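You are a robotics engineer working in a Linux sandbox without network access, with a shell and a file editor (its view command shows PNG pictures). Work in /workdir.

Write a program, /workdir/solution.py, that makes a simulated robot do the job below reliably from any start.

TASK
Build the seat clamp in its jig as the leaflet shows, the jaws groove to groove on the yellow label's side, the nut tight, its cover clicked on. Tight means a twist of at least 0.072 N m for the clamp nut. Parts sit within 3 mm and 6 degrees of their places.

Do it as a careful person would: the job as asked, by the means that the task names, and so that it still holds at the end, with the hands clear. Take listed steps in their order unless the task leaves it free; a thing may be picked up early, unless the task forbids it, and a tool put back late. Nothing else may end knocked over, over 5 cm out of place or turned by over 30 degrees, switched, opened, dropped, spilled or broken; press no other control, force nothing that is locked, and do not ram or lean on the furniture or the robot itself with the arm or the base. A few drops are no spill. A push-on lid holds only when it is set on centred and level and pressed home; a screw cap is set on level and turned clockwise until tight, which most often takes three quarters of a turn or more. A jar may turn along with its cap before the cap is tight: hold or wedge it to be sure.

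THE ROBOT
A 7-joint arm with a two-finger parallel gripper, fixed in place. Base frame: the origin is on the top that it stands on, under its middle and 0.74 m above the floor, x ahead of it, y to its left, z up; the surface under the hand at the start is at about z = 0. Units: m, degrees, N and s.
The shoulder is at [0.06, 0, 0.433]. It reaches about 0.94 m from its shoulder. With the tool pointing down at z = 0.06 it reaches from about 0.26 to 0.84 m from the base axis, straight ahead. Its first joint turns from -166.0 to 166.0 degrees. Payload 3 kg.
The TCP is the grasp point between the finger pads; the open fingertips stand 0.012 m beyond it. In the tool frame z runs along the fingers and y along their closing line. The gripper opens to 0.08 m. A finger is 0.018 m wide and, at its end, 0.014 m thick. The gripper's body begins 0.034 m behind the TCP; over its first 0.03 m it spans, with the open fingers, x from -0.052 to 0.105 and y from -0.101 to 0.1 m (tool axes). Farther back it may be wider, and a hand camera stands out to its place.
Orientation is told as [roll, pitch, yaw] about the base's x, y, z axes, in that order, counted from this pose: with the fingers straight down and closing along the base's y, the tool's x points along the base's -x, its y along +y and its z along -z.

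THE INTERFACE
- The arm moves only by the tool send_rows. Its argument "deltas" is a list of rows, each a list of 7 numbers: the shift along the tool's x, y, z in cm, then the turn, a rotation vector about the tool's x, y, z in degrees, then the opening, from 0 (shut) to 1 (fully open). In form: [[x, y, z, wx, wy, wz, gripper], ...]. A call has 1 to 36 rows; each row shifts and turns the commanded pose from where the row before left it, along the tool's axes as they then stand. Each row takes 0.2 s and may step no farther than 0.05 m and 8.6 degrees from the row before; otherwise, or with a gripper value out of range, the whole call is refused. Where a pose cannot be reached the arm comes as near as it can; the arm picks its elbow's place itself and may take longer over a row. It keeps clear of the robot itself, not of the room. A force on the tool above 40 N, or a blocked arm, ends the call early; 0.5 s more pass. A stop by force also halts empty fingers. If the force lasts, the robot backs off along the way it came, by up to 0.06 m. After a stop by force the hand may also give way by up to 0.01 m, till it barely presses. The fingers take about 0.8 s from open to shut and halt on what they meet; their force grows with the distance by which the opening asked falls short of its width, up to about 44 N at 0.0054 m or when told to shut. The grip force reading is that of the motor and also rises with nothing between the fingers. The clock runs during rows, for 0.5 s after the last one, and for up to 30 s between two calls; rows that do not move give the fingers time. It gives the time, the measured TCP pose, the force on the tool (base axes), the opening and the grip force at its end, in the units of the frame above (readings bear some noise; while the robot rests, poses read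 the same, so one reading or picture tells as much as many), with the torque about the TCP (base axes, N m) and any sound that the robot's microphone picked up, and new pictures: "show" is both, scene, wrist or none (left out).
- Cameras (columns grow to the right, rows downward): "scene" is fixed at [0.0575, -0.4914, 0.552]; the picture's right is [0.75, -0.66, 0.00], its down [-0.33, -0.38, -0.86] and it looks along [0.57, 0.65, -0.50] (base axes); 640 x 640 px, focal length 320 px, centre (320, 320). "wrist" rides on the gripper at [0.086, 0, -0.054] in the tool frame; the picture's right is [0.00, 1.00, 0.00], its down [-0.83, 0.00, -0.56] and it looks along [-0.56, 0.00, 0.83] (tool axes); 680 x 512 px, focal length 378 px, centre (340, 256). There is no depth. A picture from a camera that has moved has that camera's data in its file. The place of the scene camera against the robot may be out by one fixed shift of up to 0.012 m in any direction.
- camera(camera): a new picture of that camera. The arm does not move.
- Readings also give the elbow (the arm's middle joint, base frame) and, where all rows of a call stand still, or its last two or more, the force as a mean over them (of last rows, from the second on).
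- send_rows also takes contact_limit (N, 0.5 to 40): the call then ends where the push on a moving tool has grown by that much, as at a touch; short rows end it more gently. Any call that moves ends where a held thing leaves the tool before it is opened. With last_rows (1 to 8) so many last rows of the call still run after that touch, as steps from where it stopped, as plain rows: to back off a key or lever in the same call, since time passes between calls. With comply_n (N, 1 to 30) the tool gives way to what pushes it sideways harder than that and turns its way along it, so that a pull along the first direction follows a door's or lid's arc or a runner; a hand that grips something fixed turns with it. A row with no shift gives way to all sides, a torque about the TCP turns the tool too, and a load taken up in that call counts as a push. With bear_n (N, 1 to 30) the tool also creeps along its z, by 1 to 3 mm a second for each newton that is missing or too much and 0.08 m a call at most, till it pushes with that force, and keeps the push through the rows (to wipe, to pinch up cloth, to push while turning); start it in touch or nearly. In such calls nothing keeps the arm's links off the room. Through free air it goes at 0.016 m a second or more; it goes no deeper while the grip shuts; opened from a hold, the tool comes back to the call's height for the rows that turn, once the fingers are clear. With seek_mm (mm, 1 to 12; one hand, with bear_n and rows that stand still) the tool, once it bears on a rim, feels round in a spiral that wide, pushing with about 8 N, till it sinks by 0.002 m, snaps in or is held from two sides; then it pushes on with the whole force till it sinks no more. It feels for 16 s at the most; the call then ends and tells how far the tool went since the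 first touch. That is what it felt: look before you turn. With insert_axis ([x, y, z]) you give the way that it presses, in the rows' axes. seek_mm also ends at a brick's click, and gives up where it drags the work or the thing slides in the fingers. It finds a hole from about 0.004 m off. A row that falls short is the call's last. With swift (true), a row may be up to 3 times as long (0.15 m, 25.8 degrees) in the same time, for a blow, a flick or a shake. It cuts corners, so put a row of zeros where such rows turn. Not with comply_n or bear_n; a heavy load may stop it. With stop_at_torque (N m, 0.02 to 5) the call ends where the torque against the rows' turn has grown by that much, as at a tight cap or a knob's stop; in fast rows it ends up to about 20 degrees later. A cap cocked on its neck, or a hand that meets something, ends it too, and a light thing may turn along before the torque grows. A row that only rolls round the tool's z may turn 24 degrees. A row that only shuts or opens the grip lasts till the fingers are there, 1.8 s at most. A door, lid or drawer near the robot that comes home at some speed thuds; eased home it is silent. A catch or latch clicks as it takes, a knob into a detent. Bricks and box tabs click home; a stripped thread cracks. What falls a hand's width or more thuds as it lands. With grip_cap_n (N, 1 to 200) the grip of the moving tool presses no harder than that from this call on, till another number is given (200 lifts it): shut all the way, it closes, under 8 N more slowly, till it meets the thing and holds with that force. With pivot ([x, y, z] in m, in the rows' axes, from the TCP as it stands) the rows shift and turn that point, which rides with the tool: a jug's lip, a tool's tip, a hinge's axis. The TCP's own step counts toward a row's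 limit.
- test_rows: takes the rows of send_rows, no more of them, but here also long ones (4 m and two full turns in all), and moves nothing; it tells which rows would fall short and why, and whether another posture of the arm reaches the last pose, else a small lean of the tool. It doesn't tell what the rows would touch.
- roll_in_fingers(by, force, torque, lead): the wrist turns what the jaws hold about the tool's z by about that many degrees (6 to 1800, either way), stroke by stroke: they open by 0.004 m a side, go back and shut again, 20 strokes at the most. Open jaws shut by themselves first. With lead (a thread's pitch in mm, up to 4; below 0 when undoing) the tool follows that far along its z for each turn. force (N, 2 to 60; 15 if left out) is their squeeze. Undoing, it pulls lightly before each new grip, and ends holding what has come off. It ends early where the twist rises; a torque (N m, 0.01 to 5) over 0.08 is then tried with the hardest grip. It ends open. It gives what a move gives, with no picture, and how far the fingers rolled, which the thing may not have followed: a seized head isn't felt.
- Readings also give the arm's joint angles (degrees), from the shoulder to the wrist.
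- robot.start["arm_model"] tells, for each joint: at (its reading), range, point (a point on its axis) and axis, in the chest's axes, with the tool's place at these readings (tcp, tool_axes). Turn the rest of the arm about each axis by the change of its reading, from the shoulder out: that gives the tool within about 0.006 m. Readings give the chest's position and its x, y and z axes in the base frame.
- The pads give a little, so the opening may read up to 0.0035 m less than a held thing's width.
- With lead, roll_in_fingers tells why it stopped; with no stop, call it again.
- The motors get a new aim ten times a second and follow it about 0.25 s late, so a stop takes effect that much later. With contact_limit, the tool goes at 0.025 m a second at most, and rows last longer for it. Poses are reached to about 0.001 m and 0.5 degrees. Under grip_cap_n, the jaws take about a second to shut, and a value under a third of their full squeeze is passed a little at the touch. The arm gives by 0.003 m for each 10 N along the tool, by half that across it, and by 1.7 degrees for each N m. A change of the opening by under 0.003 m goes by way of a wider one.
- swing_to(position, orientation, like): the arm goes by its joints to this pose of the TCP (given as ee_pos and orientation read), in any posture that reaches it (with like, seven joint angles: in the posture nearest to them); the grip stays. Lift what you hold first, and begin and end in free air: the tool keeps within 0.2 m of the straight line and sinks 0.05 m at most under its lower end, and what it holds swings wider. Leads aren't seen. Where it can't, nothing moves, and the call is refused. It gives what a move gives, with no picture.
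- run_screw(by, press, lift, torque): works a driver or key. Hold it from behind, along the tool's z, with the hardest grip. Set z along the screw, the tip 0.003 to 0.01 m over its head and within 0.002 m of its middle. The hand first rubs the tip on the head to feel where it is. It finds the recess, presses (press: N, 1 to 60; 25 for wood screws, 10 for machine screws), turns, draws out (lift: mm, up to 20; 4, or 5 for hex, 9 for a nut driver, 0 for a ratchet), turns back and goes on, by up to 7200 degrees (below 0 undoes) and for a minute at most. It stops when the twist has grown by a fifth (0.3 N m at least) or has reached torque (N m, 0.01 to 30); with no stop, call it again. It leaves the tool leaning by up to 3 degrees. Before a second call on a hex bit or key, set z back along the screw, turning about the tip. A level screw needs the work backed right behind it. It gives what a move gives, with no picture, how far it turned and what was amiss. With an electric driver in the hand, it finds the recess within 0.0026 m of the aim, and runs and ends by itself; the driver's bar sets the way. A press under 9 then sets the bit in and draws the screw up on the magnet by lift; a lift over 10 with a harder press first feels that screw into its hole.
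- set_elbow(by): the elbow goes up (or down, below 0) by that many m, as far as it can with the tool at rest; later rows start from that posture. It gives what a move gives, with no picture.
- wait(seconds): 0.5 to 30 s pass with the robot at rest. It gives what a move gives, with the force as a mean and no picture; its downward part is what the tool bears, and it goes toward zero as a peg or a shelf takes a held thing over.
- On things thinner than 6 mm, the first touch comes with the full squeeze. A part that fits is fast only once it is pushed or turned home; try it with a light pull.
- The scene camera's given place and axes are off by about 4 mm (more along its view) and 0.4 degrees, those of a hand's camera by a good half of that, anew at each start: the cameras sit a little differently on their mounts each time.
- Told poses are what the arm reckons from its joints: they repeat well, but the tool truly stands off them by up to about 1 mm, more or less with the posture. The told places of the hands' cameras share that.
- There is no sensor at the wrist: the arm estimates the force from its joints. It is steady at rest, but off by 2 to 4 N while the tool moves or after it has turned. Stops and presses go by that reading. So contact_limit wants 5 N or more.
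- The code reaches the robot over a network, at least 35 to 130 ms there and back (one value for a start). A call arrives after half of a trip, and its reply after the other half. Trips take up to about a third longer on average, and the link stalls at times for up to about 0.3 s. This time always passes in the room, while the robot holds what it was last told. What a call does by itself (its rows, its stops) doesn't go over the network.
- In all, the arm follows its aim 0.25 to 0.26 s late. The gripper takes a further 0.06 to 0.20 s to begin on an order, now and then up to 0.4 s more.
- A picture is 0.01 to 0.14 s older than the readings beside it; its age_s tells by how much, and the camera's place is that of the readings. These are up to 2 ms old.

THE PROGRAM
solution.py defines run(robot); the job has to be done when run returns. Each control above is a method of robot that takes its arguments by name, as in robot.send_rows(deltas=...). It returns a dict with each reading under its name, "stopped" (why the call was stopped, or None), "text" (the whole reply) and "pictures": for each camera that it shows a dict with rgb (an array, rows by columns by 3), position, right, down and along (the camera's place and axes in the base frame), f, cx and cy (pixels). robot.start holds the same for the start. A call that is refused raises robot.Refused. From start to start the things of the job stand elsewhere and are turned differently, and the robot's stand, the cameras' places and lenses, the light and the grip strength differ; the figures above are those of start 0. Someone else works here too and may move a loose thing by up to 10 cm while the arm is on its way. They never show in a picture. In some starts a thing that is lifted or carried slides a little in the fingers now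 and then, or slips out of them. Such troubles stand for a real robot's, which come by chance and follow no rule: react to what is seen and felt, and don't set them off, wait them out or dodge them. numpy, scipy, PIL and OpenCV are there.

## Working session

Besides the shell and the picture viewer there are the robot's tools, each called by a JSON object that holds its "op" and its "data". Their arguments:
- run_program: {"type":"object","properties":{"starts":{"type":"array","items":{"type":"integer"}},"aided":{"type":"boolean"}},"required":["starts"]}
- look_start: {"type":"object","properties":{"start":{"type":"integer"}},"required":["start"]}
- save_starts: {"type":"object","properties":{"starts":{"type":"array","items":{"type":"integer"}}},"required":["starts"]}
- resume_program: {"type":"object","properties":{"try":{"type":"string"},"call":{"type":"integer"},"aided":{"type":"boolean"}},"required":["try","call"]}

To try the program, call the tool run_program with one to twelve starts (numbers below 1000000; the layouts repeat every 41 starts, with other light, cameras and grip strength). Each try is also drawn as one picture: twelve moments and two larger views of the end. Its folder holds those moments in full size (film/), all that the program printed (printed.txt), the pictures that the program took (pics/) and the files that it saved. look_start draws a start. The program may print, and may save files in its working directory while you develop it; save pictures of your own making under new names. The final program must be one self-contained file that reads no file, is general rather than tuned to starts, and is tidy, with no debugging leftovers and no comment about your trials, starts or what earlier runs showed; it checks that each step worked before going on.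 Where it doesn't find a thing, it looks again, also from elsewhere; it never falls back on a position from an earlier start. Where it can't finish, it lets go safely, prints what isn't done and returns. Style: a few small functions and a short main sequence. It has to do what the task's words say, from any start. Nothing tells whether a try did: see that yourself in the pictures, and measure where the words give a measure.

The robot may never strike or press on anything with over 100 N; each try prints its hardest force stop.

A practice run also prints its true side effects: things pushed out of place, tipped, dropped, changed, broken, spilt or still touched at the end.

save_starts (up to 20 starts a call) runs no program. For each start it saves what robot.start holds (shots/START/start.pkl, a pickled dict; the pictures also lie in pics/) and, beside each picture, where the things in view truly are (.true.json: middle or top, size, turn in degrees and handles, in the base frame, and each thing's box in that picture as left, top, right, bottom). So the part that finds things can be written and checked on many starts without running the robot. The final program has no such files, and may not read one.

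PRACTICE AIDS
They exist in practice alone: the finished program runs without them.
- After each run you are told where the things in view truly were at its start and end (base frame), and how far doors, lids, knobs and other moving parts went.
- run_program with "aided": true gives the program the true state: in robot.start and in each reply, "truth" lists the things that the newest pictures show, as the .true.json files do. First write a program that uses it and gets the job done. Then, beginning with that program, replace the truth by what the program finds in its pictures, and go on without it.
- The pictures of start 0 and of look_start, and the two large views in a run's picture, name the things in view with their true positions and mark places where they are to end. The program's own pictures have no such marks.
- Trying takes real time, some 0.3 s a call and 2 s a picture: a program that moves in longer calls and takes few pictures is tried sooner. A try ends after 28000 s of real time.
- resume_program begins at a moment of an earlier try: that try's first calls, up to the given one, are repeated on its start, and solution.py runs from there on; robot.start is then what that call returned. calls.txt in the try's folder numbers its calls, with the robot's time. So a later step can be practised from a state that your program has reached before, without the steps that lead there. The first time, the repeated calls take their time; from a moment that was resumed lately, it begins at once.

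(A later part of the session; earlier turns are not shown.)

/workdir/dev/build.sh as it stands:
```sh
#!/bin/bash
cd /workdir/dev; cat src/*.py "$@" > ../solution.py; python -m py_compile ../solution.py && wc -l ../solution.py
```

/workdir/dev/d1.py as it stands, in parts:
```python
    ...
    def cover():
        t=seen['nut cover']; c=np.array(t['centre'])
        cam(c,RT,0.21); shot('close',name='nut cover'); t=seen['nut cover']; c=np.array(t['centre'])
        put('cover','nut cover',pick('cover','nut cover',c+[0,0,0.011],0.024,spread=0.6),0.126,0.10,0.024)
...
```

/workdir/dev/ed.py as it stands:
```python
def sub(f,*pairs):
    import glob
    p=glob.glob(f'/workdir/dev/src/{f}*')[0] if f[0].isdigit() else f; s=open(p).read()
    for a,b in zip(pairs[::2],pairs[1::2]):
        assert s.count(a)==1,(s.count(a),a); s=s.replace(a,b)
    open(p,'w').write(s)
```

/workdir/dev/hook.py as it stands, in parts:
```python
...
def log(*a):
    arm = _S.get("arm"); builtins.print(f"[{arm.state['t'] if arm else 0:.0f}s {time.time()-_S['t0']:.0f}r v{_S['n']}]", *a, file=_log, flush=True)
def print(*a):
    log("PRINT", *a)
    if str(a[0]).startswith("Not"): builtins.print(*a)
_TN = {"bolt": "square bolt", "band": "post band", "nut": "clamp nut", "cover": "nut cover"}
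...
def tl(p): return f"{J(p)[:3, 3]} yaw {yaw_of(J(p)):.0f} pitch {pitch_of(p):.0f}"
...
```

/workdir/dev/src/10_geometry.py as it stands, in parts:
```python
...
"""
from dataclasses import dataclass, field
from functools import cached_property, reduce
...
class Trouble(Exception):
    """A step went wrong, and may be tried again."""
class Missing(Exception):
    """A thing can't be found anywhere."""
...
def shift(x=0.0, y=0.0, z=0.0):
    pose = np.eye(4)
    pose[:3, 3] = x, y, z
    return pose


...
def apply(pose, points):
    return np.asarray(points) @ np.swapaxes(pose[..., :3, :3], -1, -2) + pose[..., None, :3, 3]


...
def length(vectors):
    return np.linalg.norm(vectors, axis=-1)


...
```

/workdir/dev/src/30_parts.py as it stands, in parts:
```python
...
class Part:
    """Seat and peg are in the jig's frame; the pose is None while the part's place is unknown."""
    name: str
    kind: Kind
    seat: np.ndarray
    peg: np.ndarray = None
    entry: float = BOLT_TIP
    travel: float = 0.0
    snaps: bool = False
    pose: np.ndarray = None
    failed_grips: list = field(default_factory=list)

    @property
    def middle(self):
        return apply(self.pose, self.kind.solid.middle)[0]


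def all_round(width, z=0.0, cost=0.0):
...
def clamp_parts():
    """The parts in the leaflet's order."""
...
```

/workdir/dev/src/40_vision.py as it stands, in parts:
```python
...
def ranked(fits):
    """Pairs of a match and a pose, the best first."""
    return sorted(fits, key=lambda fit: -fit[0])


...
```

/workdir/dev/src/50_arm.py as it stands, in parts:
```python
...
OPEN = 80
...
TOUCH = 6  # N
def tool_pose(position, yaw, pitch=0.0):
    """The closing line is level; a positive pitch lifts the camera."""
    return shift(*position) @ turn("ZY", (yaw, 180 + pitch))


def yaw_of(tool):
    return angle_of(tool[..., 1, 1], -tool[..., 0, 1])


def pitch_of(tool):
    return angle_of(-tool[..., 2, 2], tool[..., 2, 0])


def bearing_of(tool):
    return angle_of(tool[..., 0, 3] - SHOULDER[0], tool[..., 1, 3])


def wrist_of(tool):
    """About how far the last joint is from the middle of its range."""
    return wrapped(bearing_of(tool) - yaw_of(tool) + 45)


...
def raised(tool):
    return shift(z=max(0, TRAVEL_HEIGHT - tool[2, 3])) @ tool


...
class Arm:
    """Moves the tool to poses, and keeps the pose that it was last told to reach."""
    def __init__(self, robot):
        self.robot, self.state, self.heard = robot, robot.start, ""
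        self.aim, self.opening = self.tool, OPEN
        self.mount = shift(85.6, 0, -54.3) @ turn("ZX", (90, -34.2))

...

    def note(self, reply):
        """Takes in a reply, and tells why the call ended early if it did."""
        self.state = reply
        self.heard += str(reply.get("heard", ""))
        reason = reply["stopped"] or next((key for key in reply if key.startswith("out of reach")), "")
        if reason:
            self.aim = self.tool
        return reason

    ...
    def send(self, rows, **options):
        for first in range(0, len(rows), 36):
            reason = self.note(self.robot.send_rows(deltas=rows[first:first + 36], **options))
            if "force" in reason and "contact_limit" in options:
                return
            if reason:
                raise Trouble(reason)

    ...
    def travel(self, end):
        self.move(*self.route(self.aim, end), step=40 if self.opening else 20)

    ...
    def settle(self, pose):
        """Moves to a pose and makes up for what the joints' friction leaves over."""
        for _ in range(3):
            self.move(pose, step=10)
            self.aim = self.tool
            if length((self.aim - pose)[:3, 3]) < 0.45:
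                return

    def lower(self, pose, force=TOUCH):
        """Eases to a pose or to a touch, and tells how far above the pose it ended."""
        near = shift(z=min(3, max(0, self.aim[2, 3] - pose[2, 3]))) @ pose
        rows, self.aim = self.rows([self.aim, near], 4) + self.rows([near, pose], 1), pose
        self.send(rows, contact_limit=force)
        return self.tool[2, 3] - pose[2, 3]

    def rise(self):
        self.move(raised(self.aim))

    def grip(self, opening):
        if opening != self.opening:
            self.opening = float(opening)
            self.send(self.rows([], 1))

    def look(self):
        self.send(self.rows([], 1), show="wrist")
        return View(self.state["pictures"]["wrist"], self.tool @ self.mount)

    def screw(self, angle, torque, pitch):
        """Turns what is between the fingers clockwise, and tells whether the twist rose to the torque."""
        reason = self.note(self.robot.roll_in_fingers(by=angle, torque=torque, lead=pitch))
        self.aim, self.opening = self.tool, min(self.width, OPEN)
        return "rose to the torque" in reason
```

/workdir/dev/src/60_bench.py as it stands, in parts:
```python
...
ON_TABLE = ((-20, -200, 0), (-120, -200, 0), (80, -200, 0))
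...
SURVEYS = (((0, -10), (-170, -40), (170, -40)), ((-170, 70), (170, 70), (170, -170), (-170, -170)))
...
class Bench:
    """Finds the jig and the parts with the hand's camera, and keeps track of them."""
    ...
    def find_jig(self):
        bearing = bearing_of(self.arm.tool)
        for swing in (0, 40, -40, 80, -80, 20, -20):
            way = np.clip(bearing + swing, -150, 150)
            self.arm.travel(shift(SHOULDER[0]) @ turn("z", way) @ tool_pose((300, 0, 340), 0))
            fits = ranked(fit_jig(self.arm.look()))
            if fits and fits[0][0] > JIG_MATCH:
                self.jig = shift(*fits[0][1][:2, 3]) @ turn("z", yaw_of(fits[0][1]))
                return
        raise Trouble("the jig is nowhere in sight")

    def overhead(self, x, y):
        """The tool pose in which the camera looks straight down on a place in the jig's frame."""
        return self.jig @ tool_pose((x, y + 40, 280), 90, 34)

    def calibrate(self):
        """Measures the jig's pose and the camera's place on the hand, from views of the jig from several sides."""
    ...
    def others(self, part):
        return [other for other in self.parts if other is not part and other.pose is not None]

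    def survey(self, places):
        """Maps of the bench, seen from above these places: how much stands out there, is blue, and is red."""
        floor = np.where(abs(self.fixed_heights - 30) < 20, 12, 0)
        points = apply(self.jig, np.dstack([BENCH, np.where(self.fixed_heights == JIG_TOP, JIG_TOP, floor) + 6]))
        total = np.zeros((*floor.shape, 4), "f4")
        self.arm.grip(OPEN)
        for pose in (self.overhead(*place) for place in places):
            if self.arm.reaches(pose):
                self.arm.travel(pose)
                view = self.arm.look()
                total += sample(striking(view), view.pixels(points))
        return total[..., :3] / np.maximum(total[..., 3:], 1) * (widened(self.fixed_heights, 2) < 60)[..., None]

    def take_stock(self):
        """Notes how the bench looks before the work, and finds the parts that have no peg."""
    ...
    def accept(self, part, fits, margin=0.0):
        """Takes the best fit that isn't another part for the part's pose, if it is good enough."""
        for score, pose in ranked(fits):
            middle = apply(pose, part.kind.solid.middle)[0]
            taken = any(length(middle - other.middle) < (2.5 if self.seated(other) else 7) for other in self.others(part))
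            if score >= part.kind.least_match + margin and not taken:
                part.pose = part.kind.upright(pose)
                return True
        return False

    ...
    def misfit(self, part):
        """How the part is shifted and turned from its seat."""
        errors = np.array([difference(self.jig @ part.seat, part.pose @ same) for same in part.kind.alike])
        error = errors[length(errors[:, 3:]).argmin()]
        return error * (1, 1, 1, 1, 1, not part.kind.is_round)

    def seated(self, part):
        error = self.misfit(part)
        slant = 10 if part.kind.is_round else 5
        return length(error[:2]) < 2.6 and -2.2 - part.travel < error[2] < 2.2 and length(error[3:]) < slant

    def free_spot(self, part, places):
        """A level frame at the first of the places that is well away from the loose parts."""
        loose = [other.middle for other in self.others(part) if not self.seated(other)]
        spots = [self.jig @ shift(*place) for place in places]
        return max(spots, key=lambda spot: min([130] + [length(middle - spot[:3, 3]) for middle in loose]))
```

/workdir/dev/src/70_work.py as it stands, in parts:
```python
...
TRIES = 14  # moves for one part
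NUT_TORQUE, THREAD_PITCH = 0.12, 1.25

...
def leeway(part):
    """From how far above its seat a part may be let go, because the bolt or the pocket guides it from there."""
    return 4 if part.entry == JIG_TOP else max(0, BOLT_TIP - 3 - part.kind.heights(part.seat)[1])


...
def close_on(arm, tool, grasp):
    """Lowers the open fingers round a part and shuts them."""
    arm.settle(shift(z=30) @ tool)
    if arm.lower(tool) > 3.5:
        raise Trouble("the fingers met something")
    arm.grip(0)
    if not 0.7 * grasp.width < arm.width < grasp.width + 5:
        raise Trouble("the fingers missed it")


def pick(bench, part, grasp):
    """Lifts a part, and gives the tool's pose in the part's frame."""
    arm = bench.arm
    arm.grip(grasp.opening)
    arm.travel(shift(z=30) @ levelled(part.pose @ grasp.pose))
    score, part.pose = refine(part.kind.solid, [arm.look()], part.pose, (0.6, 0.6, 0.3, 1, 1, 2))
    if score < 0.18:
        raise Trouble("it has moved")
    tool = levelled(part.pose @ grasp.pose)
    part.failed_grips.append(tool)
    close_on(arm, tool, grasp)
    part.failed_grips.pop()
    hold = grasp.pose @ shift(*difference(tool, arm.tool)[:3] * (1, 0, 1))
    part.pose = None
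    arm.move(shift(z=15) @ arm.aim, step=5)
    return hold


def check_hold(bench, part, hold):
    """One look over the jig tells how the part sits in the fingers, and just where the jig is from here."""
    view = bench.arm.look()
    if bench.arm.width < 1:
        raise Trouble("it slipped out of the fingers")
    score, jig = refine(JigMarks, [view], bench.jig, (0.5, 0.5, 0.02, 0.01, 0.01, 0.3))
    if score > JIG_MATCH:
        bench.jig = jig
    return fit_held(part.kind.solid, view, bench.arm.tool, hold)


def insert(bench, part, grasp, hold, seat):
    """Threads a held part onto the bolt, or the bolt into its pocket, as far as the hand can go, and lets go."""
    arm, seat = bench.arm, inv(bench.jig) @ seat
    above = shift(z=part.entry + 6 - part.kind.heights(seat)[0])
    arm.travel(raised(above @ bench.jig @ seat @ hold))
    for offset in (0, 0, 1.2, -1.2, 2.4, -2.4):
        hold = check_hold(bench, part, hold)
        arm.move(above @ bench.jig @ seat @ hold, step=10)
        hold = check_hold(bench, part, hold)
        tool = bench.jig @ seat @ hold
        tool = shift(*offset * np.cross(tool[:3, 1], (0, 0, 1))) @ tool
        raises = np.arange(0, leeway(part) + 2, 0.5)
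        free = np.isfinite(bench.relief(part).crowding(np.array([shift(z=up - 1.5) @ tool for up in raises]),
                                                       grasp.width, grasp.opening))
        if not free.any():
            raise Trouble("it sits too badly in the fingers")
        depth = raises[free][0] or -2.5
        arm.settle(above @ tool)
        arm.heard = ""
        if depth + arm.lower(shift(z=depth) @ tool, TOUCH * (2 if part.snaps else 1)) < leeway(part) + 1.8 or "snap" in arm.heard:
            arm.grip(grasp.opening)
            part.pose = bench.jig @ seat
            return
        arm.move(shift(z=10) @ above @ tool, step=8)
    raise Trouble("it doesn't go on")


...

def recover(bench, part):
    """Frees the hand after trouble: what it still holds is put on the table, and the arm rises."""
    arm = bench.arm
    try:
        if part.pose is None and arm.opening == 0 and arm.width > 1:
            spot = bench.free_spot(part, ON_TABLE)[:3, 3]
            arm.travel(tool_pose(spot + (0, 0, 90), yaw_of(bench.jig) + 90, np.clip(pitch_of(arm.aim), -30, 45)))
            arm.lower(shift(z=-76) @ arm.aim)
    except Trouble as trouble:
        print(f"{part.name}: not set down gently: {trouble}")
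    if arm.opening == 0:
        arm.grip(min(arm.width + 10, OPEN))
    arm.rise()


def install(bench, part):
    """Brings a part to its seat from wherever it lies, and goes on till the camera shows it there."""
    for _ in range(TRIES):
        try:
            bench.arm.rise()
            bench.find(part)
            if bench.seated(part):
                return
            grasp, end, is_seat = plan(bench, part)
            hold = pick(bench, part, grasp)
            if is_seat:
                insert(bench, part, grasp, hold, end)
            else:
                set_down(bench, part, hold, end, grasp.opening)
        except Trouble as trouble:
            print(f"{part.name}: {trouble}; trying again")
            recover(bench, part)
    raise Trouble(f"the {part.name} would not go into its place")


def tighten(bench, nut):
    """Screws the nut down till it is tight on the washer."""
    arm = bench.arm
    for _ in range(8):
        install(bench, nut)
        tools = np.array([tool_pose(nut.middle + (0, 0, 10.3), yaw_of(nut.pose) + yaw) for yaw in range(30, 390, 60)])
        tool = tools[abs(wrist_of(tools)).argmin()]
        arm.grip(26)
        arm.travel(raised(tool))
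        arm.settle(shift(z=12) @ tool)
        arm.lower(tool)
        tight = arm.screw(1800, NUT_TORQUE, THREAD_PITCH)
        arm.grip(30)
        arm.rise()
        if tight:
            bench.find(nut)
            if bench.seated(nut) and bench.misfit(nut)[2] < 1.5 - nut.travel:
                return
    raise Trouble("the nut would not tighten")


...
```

{"op": "resume_program", "data": {"try": "017_start0", "call": 379, "aided": true}}

```text
start 0: the program ran to its end; ended at 876 s after 19 calls; force stops 0; side effects: none; picture: runs/019_start0/film.png
truly, at the start (base frame, m): square bolt middle [0.682, 0.307, 0.049], turned -135.0 degrees; washer middle [0.541, 0.406, 0.025], turned -135.0 degrees; black jaw middle [0.589, 0.457, 0.028], turned -135.0 degrees; silver jaw middle [0.646, 0.401, 0.028], turned 45.0 degrees; post band middle [0.581, 0.161, 0.024], turned -133.0 degrees; silver jaw middle [0.377, 0.132, 0.028], turned -135.0 degrees; black jaw middle [0.32, 0.189, 0.028], turned 45.0 degrees; nut cover middle [0.277, 0.227, 0.007], turned 36.0 degrees; clamp jig middle [0.513, 0.265, 0.033], turned -135.0 degrees; clamp work board middle [0.534, 0.244, 0.015], turned -135.0 degrees; clamp leaflet middle [0.756, 0.076, 0.133], turned -134.0 degrees
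truly, at the end (base frame, m): square bolt middle [0.506, 0.272, 0.061], turned -139.0 degrees; black jaw middle [0.504, 0.274, 0.04], turned -139.0 degrees; silver jaw middle [0.504, 0.274, 0.047], turned 41.0 degrees; post band middle [0.517, 0.261, 0.061], turned -137.0 degrees; silver jaw middle [0.504, 0.273, 0.075], turned -138.0 degrees; black jaw middle [0.504, 0.273, 0.083], turned 41.0 degrees; washer middle [0.506, 0.271, 0.087], turned -157.0 degrees; clamp nut middle [0.506, 0.272, 0.092], turned 131.0 degrees; nut cover middle [0.277, 0.227, 0.007], turned 36.0 degrees; clamp jig middle [0.513, 0.265, 0.033], turned -135.0 degrees; clamp work board middle [0.534, 0.244, 0.015], turned -135.0 degrees; clamp leaflet middle [0.756, 0.076, 0.133], turned -134.0 degrees
[0.5053, 0.2723, 0.1035] 0.0264
start [(' bolt', -139.0, 0.061), ('k jaw', -139.0, 0.04), (' band', -136.0, 0.061), ('k jaw', 43.0, 0.083), ('p nut', 162.0, 0.092)]
0.04 the twist at the wrist rose to the torque asked for 3.0 None [(' bolt', -136.0, 0.061), ('k jaw', -136.0, 0.04), (' band', -134.0, 0.061), ('k jaw', 45.0, 0.083), ('p nut', 157.0, 0.092)]
0.06 the twist at the wrist rose to the torque asked for 2.0 None [(' bolt', -136.0, 0.061), ('k jaw', -136.0, 0.04), (' band', -134.0, 0.061), ('k jaw', 45.0, 0.083), ('p nut', 149.0, 0.092)]
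0.08 the twist at the wrist rose to the torque asked for 3.0 None [(' bolt', -138.0, 0.061), ('k jaw', -138.0, 0.04), (' band', -135.0, 0.061), ('k jaw', 43.0, 0.083), ('p nut', 143.0, 0.092)]
0.1 the twist at the wrist rose to the torque asked for 2.0 None [(' bolt', -139.0, 0.061), ('k jaw', -139.0, 0.04), (' band', -137.0, 0.061), ('k jaw', 42.0, 0.083), ('p nut', 141.0, 0.092)]
0.12 the twist at the wrist rose to the torque asked for 61.0 None [(' bolt', -140.0, 0.061), ('k jaw', -139.0, 0.04), (' band', -137.0, 0.061), ('k jaw', 41.0, 0.083), ('p nut', 133.0, 0.092)]
0.15 None 90.0 None [(' bolt', -139.0, 0.061), ('k jaw', -139.0, 0.04), (' band', -136.0, 0.061), ('k jaw', 41.0, 0.083), ('p nut', 132.0, 0.092)]
0.2 None 90.0 None [(' bolt', -140.0, 0.061), ('k jaw', -139.0, 0.04), (' band', -137.0, 0.061), ('k jaw', 41.0, 0.083), ('p nut', 132.0, 0.092)]
0.3 None 90.0 None [(' bolt', -140.0, 0.061), ('k jaw', -139.0, 0.04), (' band', -137.0, 0.061), ('k jaw', 41.0, 0.083), ('p nut', 131.0, 0.092)]
0.5 None 90.0 None [(' bolt', -139.0, 0.061), ('k jaw', -139.0, 0.04), (' band', -137.0, 0.061), ('k jaw', 41.0, 0.083), ('p nut', 131.0, 0.092)]
t: 875.1
ee_pos: [0.505, 0.2711, 0.1033]
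orientation: [-0.3, 0.2, -79.6]
force: [-2.8, -2.2, 0.3]
mean force: [-2.71, -2.32, 0.41]
wrist_torque: [0.21, -0.35, -0.56]
width: 0.0236
grip_force: 0.1
joint angles: [50.8, 34.8, -15.8, 128.5, 28.1, 20.0, 90.6]
elbow: [0.2331, 0.1762, 0.6469]
chest position: [0.0001, 0.0001, 0.433]
chest axes: [[1.0, 0.0, 0.0], [0.0, 1.0, 0.0], [0.0, 0.0, 1.0]]
fingers rolled: 90.0
strokes: 2
```

```bash
cd /workdir/dev; cat > x1.py <<'EOF'

def run(robot):
    arm = Arm(robot); P = builtins.print
    def step(a):
        r = robot.send_rows(deltas=[[0.0] * 5 + [a, 0]] + [[0.0] * 7] * 3, show="wrist")
        y = {t["name"]: t["yaw"] for t in r["truth"] if "yaw" in t}
        P(r["orientation"][2], r["wrist_torque"][2], r["width"], y.get("clamp nut"), y.get("square bolt"), y.get("post band"), r.get("heard") or "", r["stopped"] or "")
    arm.grip(0)
    for a in [-10, -10] + [4] * 6 + [3] * 26: step(a)
EOF
./build.sh hook.py x1.py
```

```text
1178 ../solution.py
```

{"op": "resume_program", "data": {"try": "017_start0", "call": 379, "aided": true}}

```text
start 0: the program ran to its end; ended at 764 s after 35 calls; force stops 0; side effects: clamp nut is still touched; picture: runs/020_start0/film.png
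truly, at the start (base frame, m): square bolt middle [0.682, 0.307, 0.049], turned -135.0 degrees; washer middle [0.541, 0.406, 0.025], turned -135.0 degrees; black jaw middle [0.589, 0.457, 0.028], turned -135.0 degrees; silver jaw middle [0.646, 0.401, 0.028], turned 45.0 degrees; post band middle [0.581, 0.161, 0.024], turned -133.0 degrees; silver jaw middle [0.377, 0.132, 0.028], turned -135.0 degrees; black jaw middle [0.32, 0.189, 0.028], turned 45.0 degrees; nut cover middle [0.277, 0.227, 0.007], turned 36.0 degrees; clamp jig middle [0.513, 0.265, 0.033], turned -135.0 degrees; clamp work board middle [0.534, 0.244, 0.015], turned -135.0 degrees; clamp leaflet middle [0.756, 0.076, 0.133], turned -134.0 degrees
truly, at the end (base frame, m): square bolt middle [0.506, 0.272, 0.061], turned -141.0 degrees; black jaw middle [0.504, 0.274, 0.04], turned -141.0 degrees; silver jaw middle [0.504, 0.274, 0.048], turned 40.0 degrees; post band middle [0.517, 0.26, 0.062], turned -138.0 degrees; silver jaw middle [0.505, 0.274, 0.075], turned -141.0 degrees; black jaw middle [0.505, 0.274, 0.083], turned 38.0 degrees; washer middle [0.506, 0.271, 0.087], turned -162.0 degrees; clamp nut middle [0.506, 0.273, 0.092], turned 112.0 degrees; nut cover middle [0.277, 0.227, 0.007], turned 36.0 degrees; clamp jig middle [0.513, 0.265, 0.033], turned -135.0 degrees; clamp work board middle [0.534, 0.244, 0.015], turned -135.0 degrees; clamp leaflet middle [0.756, 0.076, 0.133], turned -134.0 degrees
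81.5 0.14 0.012 172.0 -136.0 -133.0  
91.7 0.09 0.012 -178.0 -136.0 -133.0  
87.5 0.02 0.012 178.0 -139.0 -137.0  
83.8 0.16 0.012 174.0 -139.0 -137.0  
79.6 0.01 0.012 170.0 -140.0 -137.0  
75.8 0.1 0.012 166.0 -140.0 -137.0  
72.1 0.14 0.012 162.0 -140.0 -137.0  
67.7 0.05 0.012 158.0 -140.0 -137.0  
64.7 -0.06 0.012 155.0 -140.0 -137.0  
62.0 0.01 0.012 152.0 -140.0 -137.0  
59.0 0.19 0.012 149.0 -140.0 -137.0  
56.0 0.12 0.012 146.0 -140.0 -137.0  
53.0 0.11 0.012 143.0 -140.0 -137.0  
50.1 0.07 0.012 140.0 -140.0 -137.0  
46.8 0.11 0.012 137.0 -140.0 -137.0  
43.9 0.03 0.012 135.0 -140.0 -137.0  
41.1 0.04 0.012 132.0 -140.0 -137.0  
38.1 0.19 0.012 130.0 -140.0 -137.0  
35.0 0.12 0.0122 127.0 -140.0 -137.0  
32.2 -0.02 0.0122 125.0 -140.0 -137.0  
29.1 0.03 0.0122 122.0 -140.0 -137.0  
26.0 0.0 0.0122 120.0 -140.0 -137.0  
23.3 -0.04 0.0122 118.0 -140.0 -138.0  
20.1 0.01 0.0123 116.0 -140.0 -138.0  
17.2 -0.05 0.0125 115.0 -141.0 -138.0  
14.3 0.06 0.0127 114.0 -141.0 -138.0  
11.3 -0.07 0.0129 114.0 -141.0 -138.0  
8.2 0.12 0.0131 113.0 -141.0 -138.0  
5.2 -0.11 0.0133 113.0 -141.0 -138.0  
2.2 0.02 0.0135 112.0 -141.0 -138.0  
-0.8 -0.2 0.0137 112.0 -141.0 -138.0  
-3.9 -0.14 0.0137 112.0 -141.0 -138.0  
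-7.1 -0.08 0.0137 112.0 -141.0 -138.0  
-10.1 -0.25 0.0137 112.0 -141.0 -138.0
```

```bash
cd /workdir/dev; cat > x1.py <<'EOF'

def run(robot):
    arm = Arm(robot); P = builtins.print
    def step(a, n):
        T = [robot.send_rows(deltas=[[0.0] * 5 + [a / n, 0]])["wrist_torque"][2] for _ in range(n)]
        r = robot.send_rows(deltas=[[0.0] * 7], show="wrist")
        y = {t["name"]: t["yaw"] for t in r["truth"] if "yaw" in t}
        P(r["orientation"][2], round(np.mean(T), 3), round(np.std(T), 3), r["width"], (y.get("clamp nut", 0) - y.get("square bolt", 0)) % 360, r.get("heard") or "", r["stopped"] or "")
    arm.grip(0); step(-24, 60)
    for a in [6] * 16: step(a, 80)
EOF
./build.sh hook.py x1.py; grep -h "picked" ../runs/01[78]*/log.txt | awk '{print int($6)}' | sort -n | uniq -c | tr '\n' ';'
```

```text
1179 ../solution.py
      2 22;      8 23;     12 24;      7 25;      6 31;      6 32;      2 35;      2 36;      3 40;      7 41;      4 42;      9 43;      7 44;      8 45;
```

{"op": "resume_program", "data": {"try": "017_start0", "call": 379, "aided": true}}

```text
start 0: the program ran to its end; ended at 1807 s after 1358 calls; force stops 0; side effects: clamp nut is still touched; picture: runs/021_start0/film.png
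truly, at the start (base frame, m): square bolt middle [0.682, 0.307, 0.049], turned -135.0 degrees; washer middle [0.541, 0.406, 0.025], turned -135.0 degrees; black jaw middle [0.589, 0.457, 0.028], turned -135.0 degrees; silver jaw middle [0.646, 0.401, 0.028], turned 45.0 degrees; post band middle [0.581, 0.161, 0.024], turned -133.0 degrees; silver jaw middle [0.377, 0.132, 0.028], turned -135.0 degrees; black jaw middle [0.32, 0.189, 0.028], turned 45.0 degrees; nut cover middle [0.277, 0.227, 0.007], turned 36.0 degrees; clamp jig middle [0.513, 0.265, 0.033], turned -135.0 degrees; clamp work board middle [0.534, 0.244, 0.015], turned -135.0 degrees; clamp leaflet middle [0.756, 0.076, 0.133], turned -134.0 degrees
truly, at the end (base frame, m): square bolt middle [0.506, 0.273, 0.061], turned -144.0 degrees; black jaw middle [0.504, 0.274, 0.04], turned -144.0 degrees; silver jaw middle [0.504, 0.274, 0.047], turned 37.0 degrees; post band middle [0.516, 0.261, 0.061], turned -141.0 degrees; silver jaw middle [0.505, 0.274, 0.075], turned -150.0 degrees; black jaw middle [0.505, 0.275, 0.083], turned 24.0 degrees; washer middle [0.504, 0.272, 0.087], turned 174.0 degrees; clamp nut middle [0.506, 0.273, 0.092], turned 101.0 degrees; nut cover middle [0.277, 0.227, 0.007], turned 36.0 degrees; clamp jig middle [0.513, 0.265, 0.033], turned -138.0 degrees; clamp work board middle [0.534, 0.244, 0.015], turned -135.0 degrees; clamp leaflet middle [0.756, 0.076, 0.133], turned -134.0 degrees
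95.5 0.129 0.076 0.012 319.0  
90.1 0.146 0.066 0.012 319.0  
84.6 0.112 0.053 0.012 314.0  
78.8 0.132 0.049 0.012 309.0  
73.7 0.087 0.083 0.012 304.0  
68.1 0.054 0.064 0.012 298.0  
62.1 -0.012 0.081 0.012 292.0  
56.8 0.005 0.08 0.012 287.0  
51.1 0.004 0.062 0.012 282.0  
45.7 0.046 0.056 0.012 277.0  
40.1 0.042 0.085 0.012 272.0  
34.5 0.027 0.065 0.012 267.0  
28.9 -0.017 0.053 0.0122 263.0  
23.2 -0.104 0.059 0.0122 258.0  
17.7 -0.154 0.076 0.0122 254.0  
12.3 -0.08 0.061 0.0122 249.0  
6.6 -0.102 0.061 0.0122 245.0
```

```bash
cd /workdir/dev; python - <<'EOF'
from ed import sub
sub('50','self.robot, self.state, self.heard = robot, robot.start, ""','self.robot, self.state, self.heard_snap = robot, robot.start, False',
'self.heard += str(reply.get("heard", ""))','self.heard_snap |= "snap" in str(reply.get("heard"))',
'''    def note(self, reply):''','''    @property
    def holding(self):
        return self.opening == 0 and self.width > 1

    def note(self, reply):''')
sub('60','''        """Takes the best fit that isn't another part for the part's pose, if it is good enough."""
        for score, pose in ranked(fits):
            middle = apply(pose, part.kind.solid.middle)[0]
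            taken = any(length(middle - other.middle) < (2.5 if self.seated(other) else 7) for other in self.others(part))
            if score >= part.kind.least_match + margin and not taken:
''','''        """Takes the best fit that isn't another part for the part's pose, if it is good enough."""
        for score, pose in ranked(fits):
            middle = apply(pose, part.kind.solid.middle)[0]
            in_stack = length(middle[:2] - self.jig[:2, 3]) < 12 and middle[2] < part.seat[2, 3] - part.travel - 2.5
            if score >= part.kind.least_match + margin and self.room(part, middle) > 7 and not in_stack:
''',
'''        loose = [other.middle for other in self.others(part) if not self.seated(other)]
        spots = [self.jig @ shift(*place) for place in places]
        return max(spots, key=lambda spot: min([130] + [length(middle - spot[:3, 3]) for middle in loose]))
''','''        return max((self.jig @ shift(*place) for place in places), key=lambda spot: self.room(part, spot[:3, 3]))
''','''    def survey(self''','''    def room(self, part, point):
        """How far a point is from the other loose parts, up to what the hand needs."""
        return min([130] + [length(other.middle - point) for other in self.others(part) if not self.seated(other)])

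    def survey(self''',
'''        slant = 10 if part.kind.is_round else 5
''','''        if part.snaps and self.arm.heard_snap:
            return length(error[:3]) < 8
        slant = 10 if part.kind.is_round else 6
''','raise Trouble("the jig is nowhere','raise Missing("the jig is nowhere')
sub('70',"0.12, 1.25","0.13, 1.25",
'''        raise Trouble("the fingers missed it")''','''        arm.grip(grasp.opening)
        raise Trouble("the fingers missed it")''',
"    part.pose = None\n    arm.move","    arm.move","if bench.arm.width < 1:","if not bench.arm.holding:",
'''    for offset in (0, 0, 1.2''','''    part.pose = bench.jig @ seat
    for offset in (0, 0, 1.2''',
'''        arm.heard = ""
        if depth + arm.lower(shift(z=depth) @ tool, TOUCH * (2 if part.snaps else 1)) < leeway(part) + 1.8 or "snap" in arm.heard:
            arm.grip(grasp.opening)
            part.pose = bench.jig @ seat
''','''        short = depth + arm.lower(shift(z=depth) @ tool, 2 * TOUCH if part.snaps else TOUCH)
        if short < leeway(part) + 1.8 or arm.heard_snap:
            arm.grip(grasp.opening)
''',"arm.screw(1800,","arm.screw(900,")
s=open('src/70_work.py').read()
a=s.index("def recover("); b=s.index("def install")
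s=s[:a]+'''def free_hand(bench, part):
    """Puts what the hand still holds on the table, and lifts the hand clear."""
    arm = bench.arm
    with suppress(Trouble):
        if arm.holding:
            spot = bench.free_spot(part, ON_TABLE)
            arm.travel(spot @ tool_pose((0, 0, 90), 90, np.clip(pitch_of(arm.aim), -25, 45)))
            part.pose = spot @ part.kind.rests[0]
            arm.lower(shift(z=-76) @ arm.aim)
    with suppress(Trouble):
        arm.grip(arm.opening or min(arm.width + 10, OPEN))
        arm.rise()


'''+s[b:]
s=s.replace("recover(bench, part)","free_hand(bench, part)").replace("            bench.arm.rise()\n            bench.find","            bench.arm.rise()\n            bench.find")
s=s[:s.index("def run(")]+'''def press_home(bench, cover):
    """Presses on the cover with the fingertips, unless it has clicked on already."""
    arm = bench.arm
    for force in (20, 32):
        if not arm.heard_snap:
            tool = tool_pose(cover.middle + (0, 0, 12), bearing_of(cover.pose))
            arm.grip(3)
            arm.travel(shift(z=20) @ tool)
            arm.lower(tool, force)
            arm.rise()
    if not arm.heard_snap:
        raise Trouble("the cover did not click")


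def run(robot):
    bench = Bench(Arm(robot), clamp_parts())
    left = list(bench.parts)
    try:
        bench.find_jig()
        bench.calibrate()
        bench.take_stock()
        for part in bench.parts:
            install(bench, part)
            if part.travel:
                tighten(bench, part)
            if part.snaps:
                press_home(bench, part)
            left.remove(part)
        with suppress(Trouble):
            bench.arm.travel(bench.overhead(0, 0))
    except (Trouble, Missing, robot.Refused) as trouble:
        print(f"Not done: {', '.join(part.name for part in left)} ({trouble})")
        free_hand(bench, left[0])


'''
a=s.index("def tighten("); b=s.index("def press_home")
s=s[:a]+'''def turn_nut(arm, nut):
    """Gives the nut a few turns, and tells whether it came tight."""
    tools = np.array([tool_pose(nut.middle + (0, 0, 10.3), yaw_of(nut.pose) + yaw) for yaw in range(30, 390, 60)])
    tool = tools[abs(wrist_of(tools)).argmin()]
    arm.grip(26)
    arm.travel(raised(tool))
    arm.settle(shift(z=12) @ tool)
    arm.lower(tool)
    return arm.screw(900, NUT_TORQUE, THREAD_PITCH)


def tighten(bench, nut):
    """Screws the nut down till it is tight and the camera shows it on the washer."""
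    for _ in range(7):
        tight = False
        with suppress(Trouble):
            tight = turn_nut(bench.arm, nut)
        install(bench, nut)
        if tight and bench.misfit(nut)[2] < 1.5 - nut.travel:
            return
    raise Trouble("the nut would not tighten")


'''+s[b:]
open('src/70_work.py','w').write(s)
sub('10',"from dataclasses","from contextlib import suppress\nfrom dataclasses")
sub('50','''min(self.width, OPEN)
        return''','''min(self.width, OPEN)
        self.grip(self.opening + 6)
        return''')
EOF
cat > drop.py <<'EOF'

# dev only: drop parts on purpose to practise the recovery
import random
_mv, _pk = Arm.move, pick; _D = {"at": None, "done": set()}
def pick(b, part, g):
    r = _pk(b, part, g)
    _D["at"] = None
    if part.name not in _D["done"] and random.random() < 0.6: _D["at"] = random.uniform(0.25, 1.0)
    _D["done"].add(part.name)
    return r
def _move(arm, *path, step=20):
    if _D["at"] and arm.opening == 0:
        rows = arm.rows([arm.aim, *path], step); n = max(1, int(len(rows) * _D["at"])); _D["at"] = None
        arm.send(rows[:n]); arm.aim = arm.tool; arm.grip(min(80, arm.width + 12)); arm.grip(0); log("DROPPED", tl(arm.tool))
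        raise Trouble("dropped")
    _mv(arm, *path, step=step)
Arm.move = _move
def tighten(b, n): n.pose = shift(z=-0) @ n.pose; b.parts[9].seat[2, 3] += 7.6
_in = install
def install(b, part):
    try: _in(b, part)
    except (Trouble, Missing) as e:
        print("Not installed", part.name, e)
        for pl in SURVEYS[0] + SURVEYS[1]:
            with suppress(Trouble):
                b.arm.travel(b.overhead(*pl)); b.arm.look()
                for t in _S["truth"]:
                    if t["name"] == _TN.get(part.name, part.name[6:]): log("   LOST?", t["name"], apply(inv(b.jig), np.array(t["centre"]) * 1000)[0], t.get("tilt"))
        raise
EOF
./build.sh hook.py
```

```text
1199 ../solution.py
```

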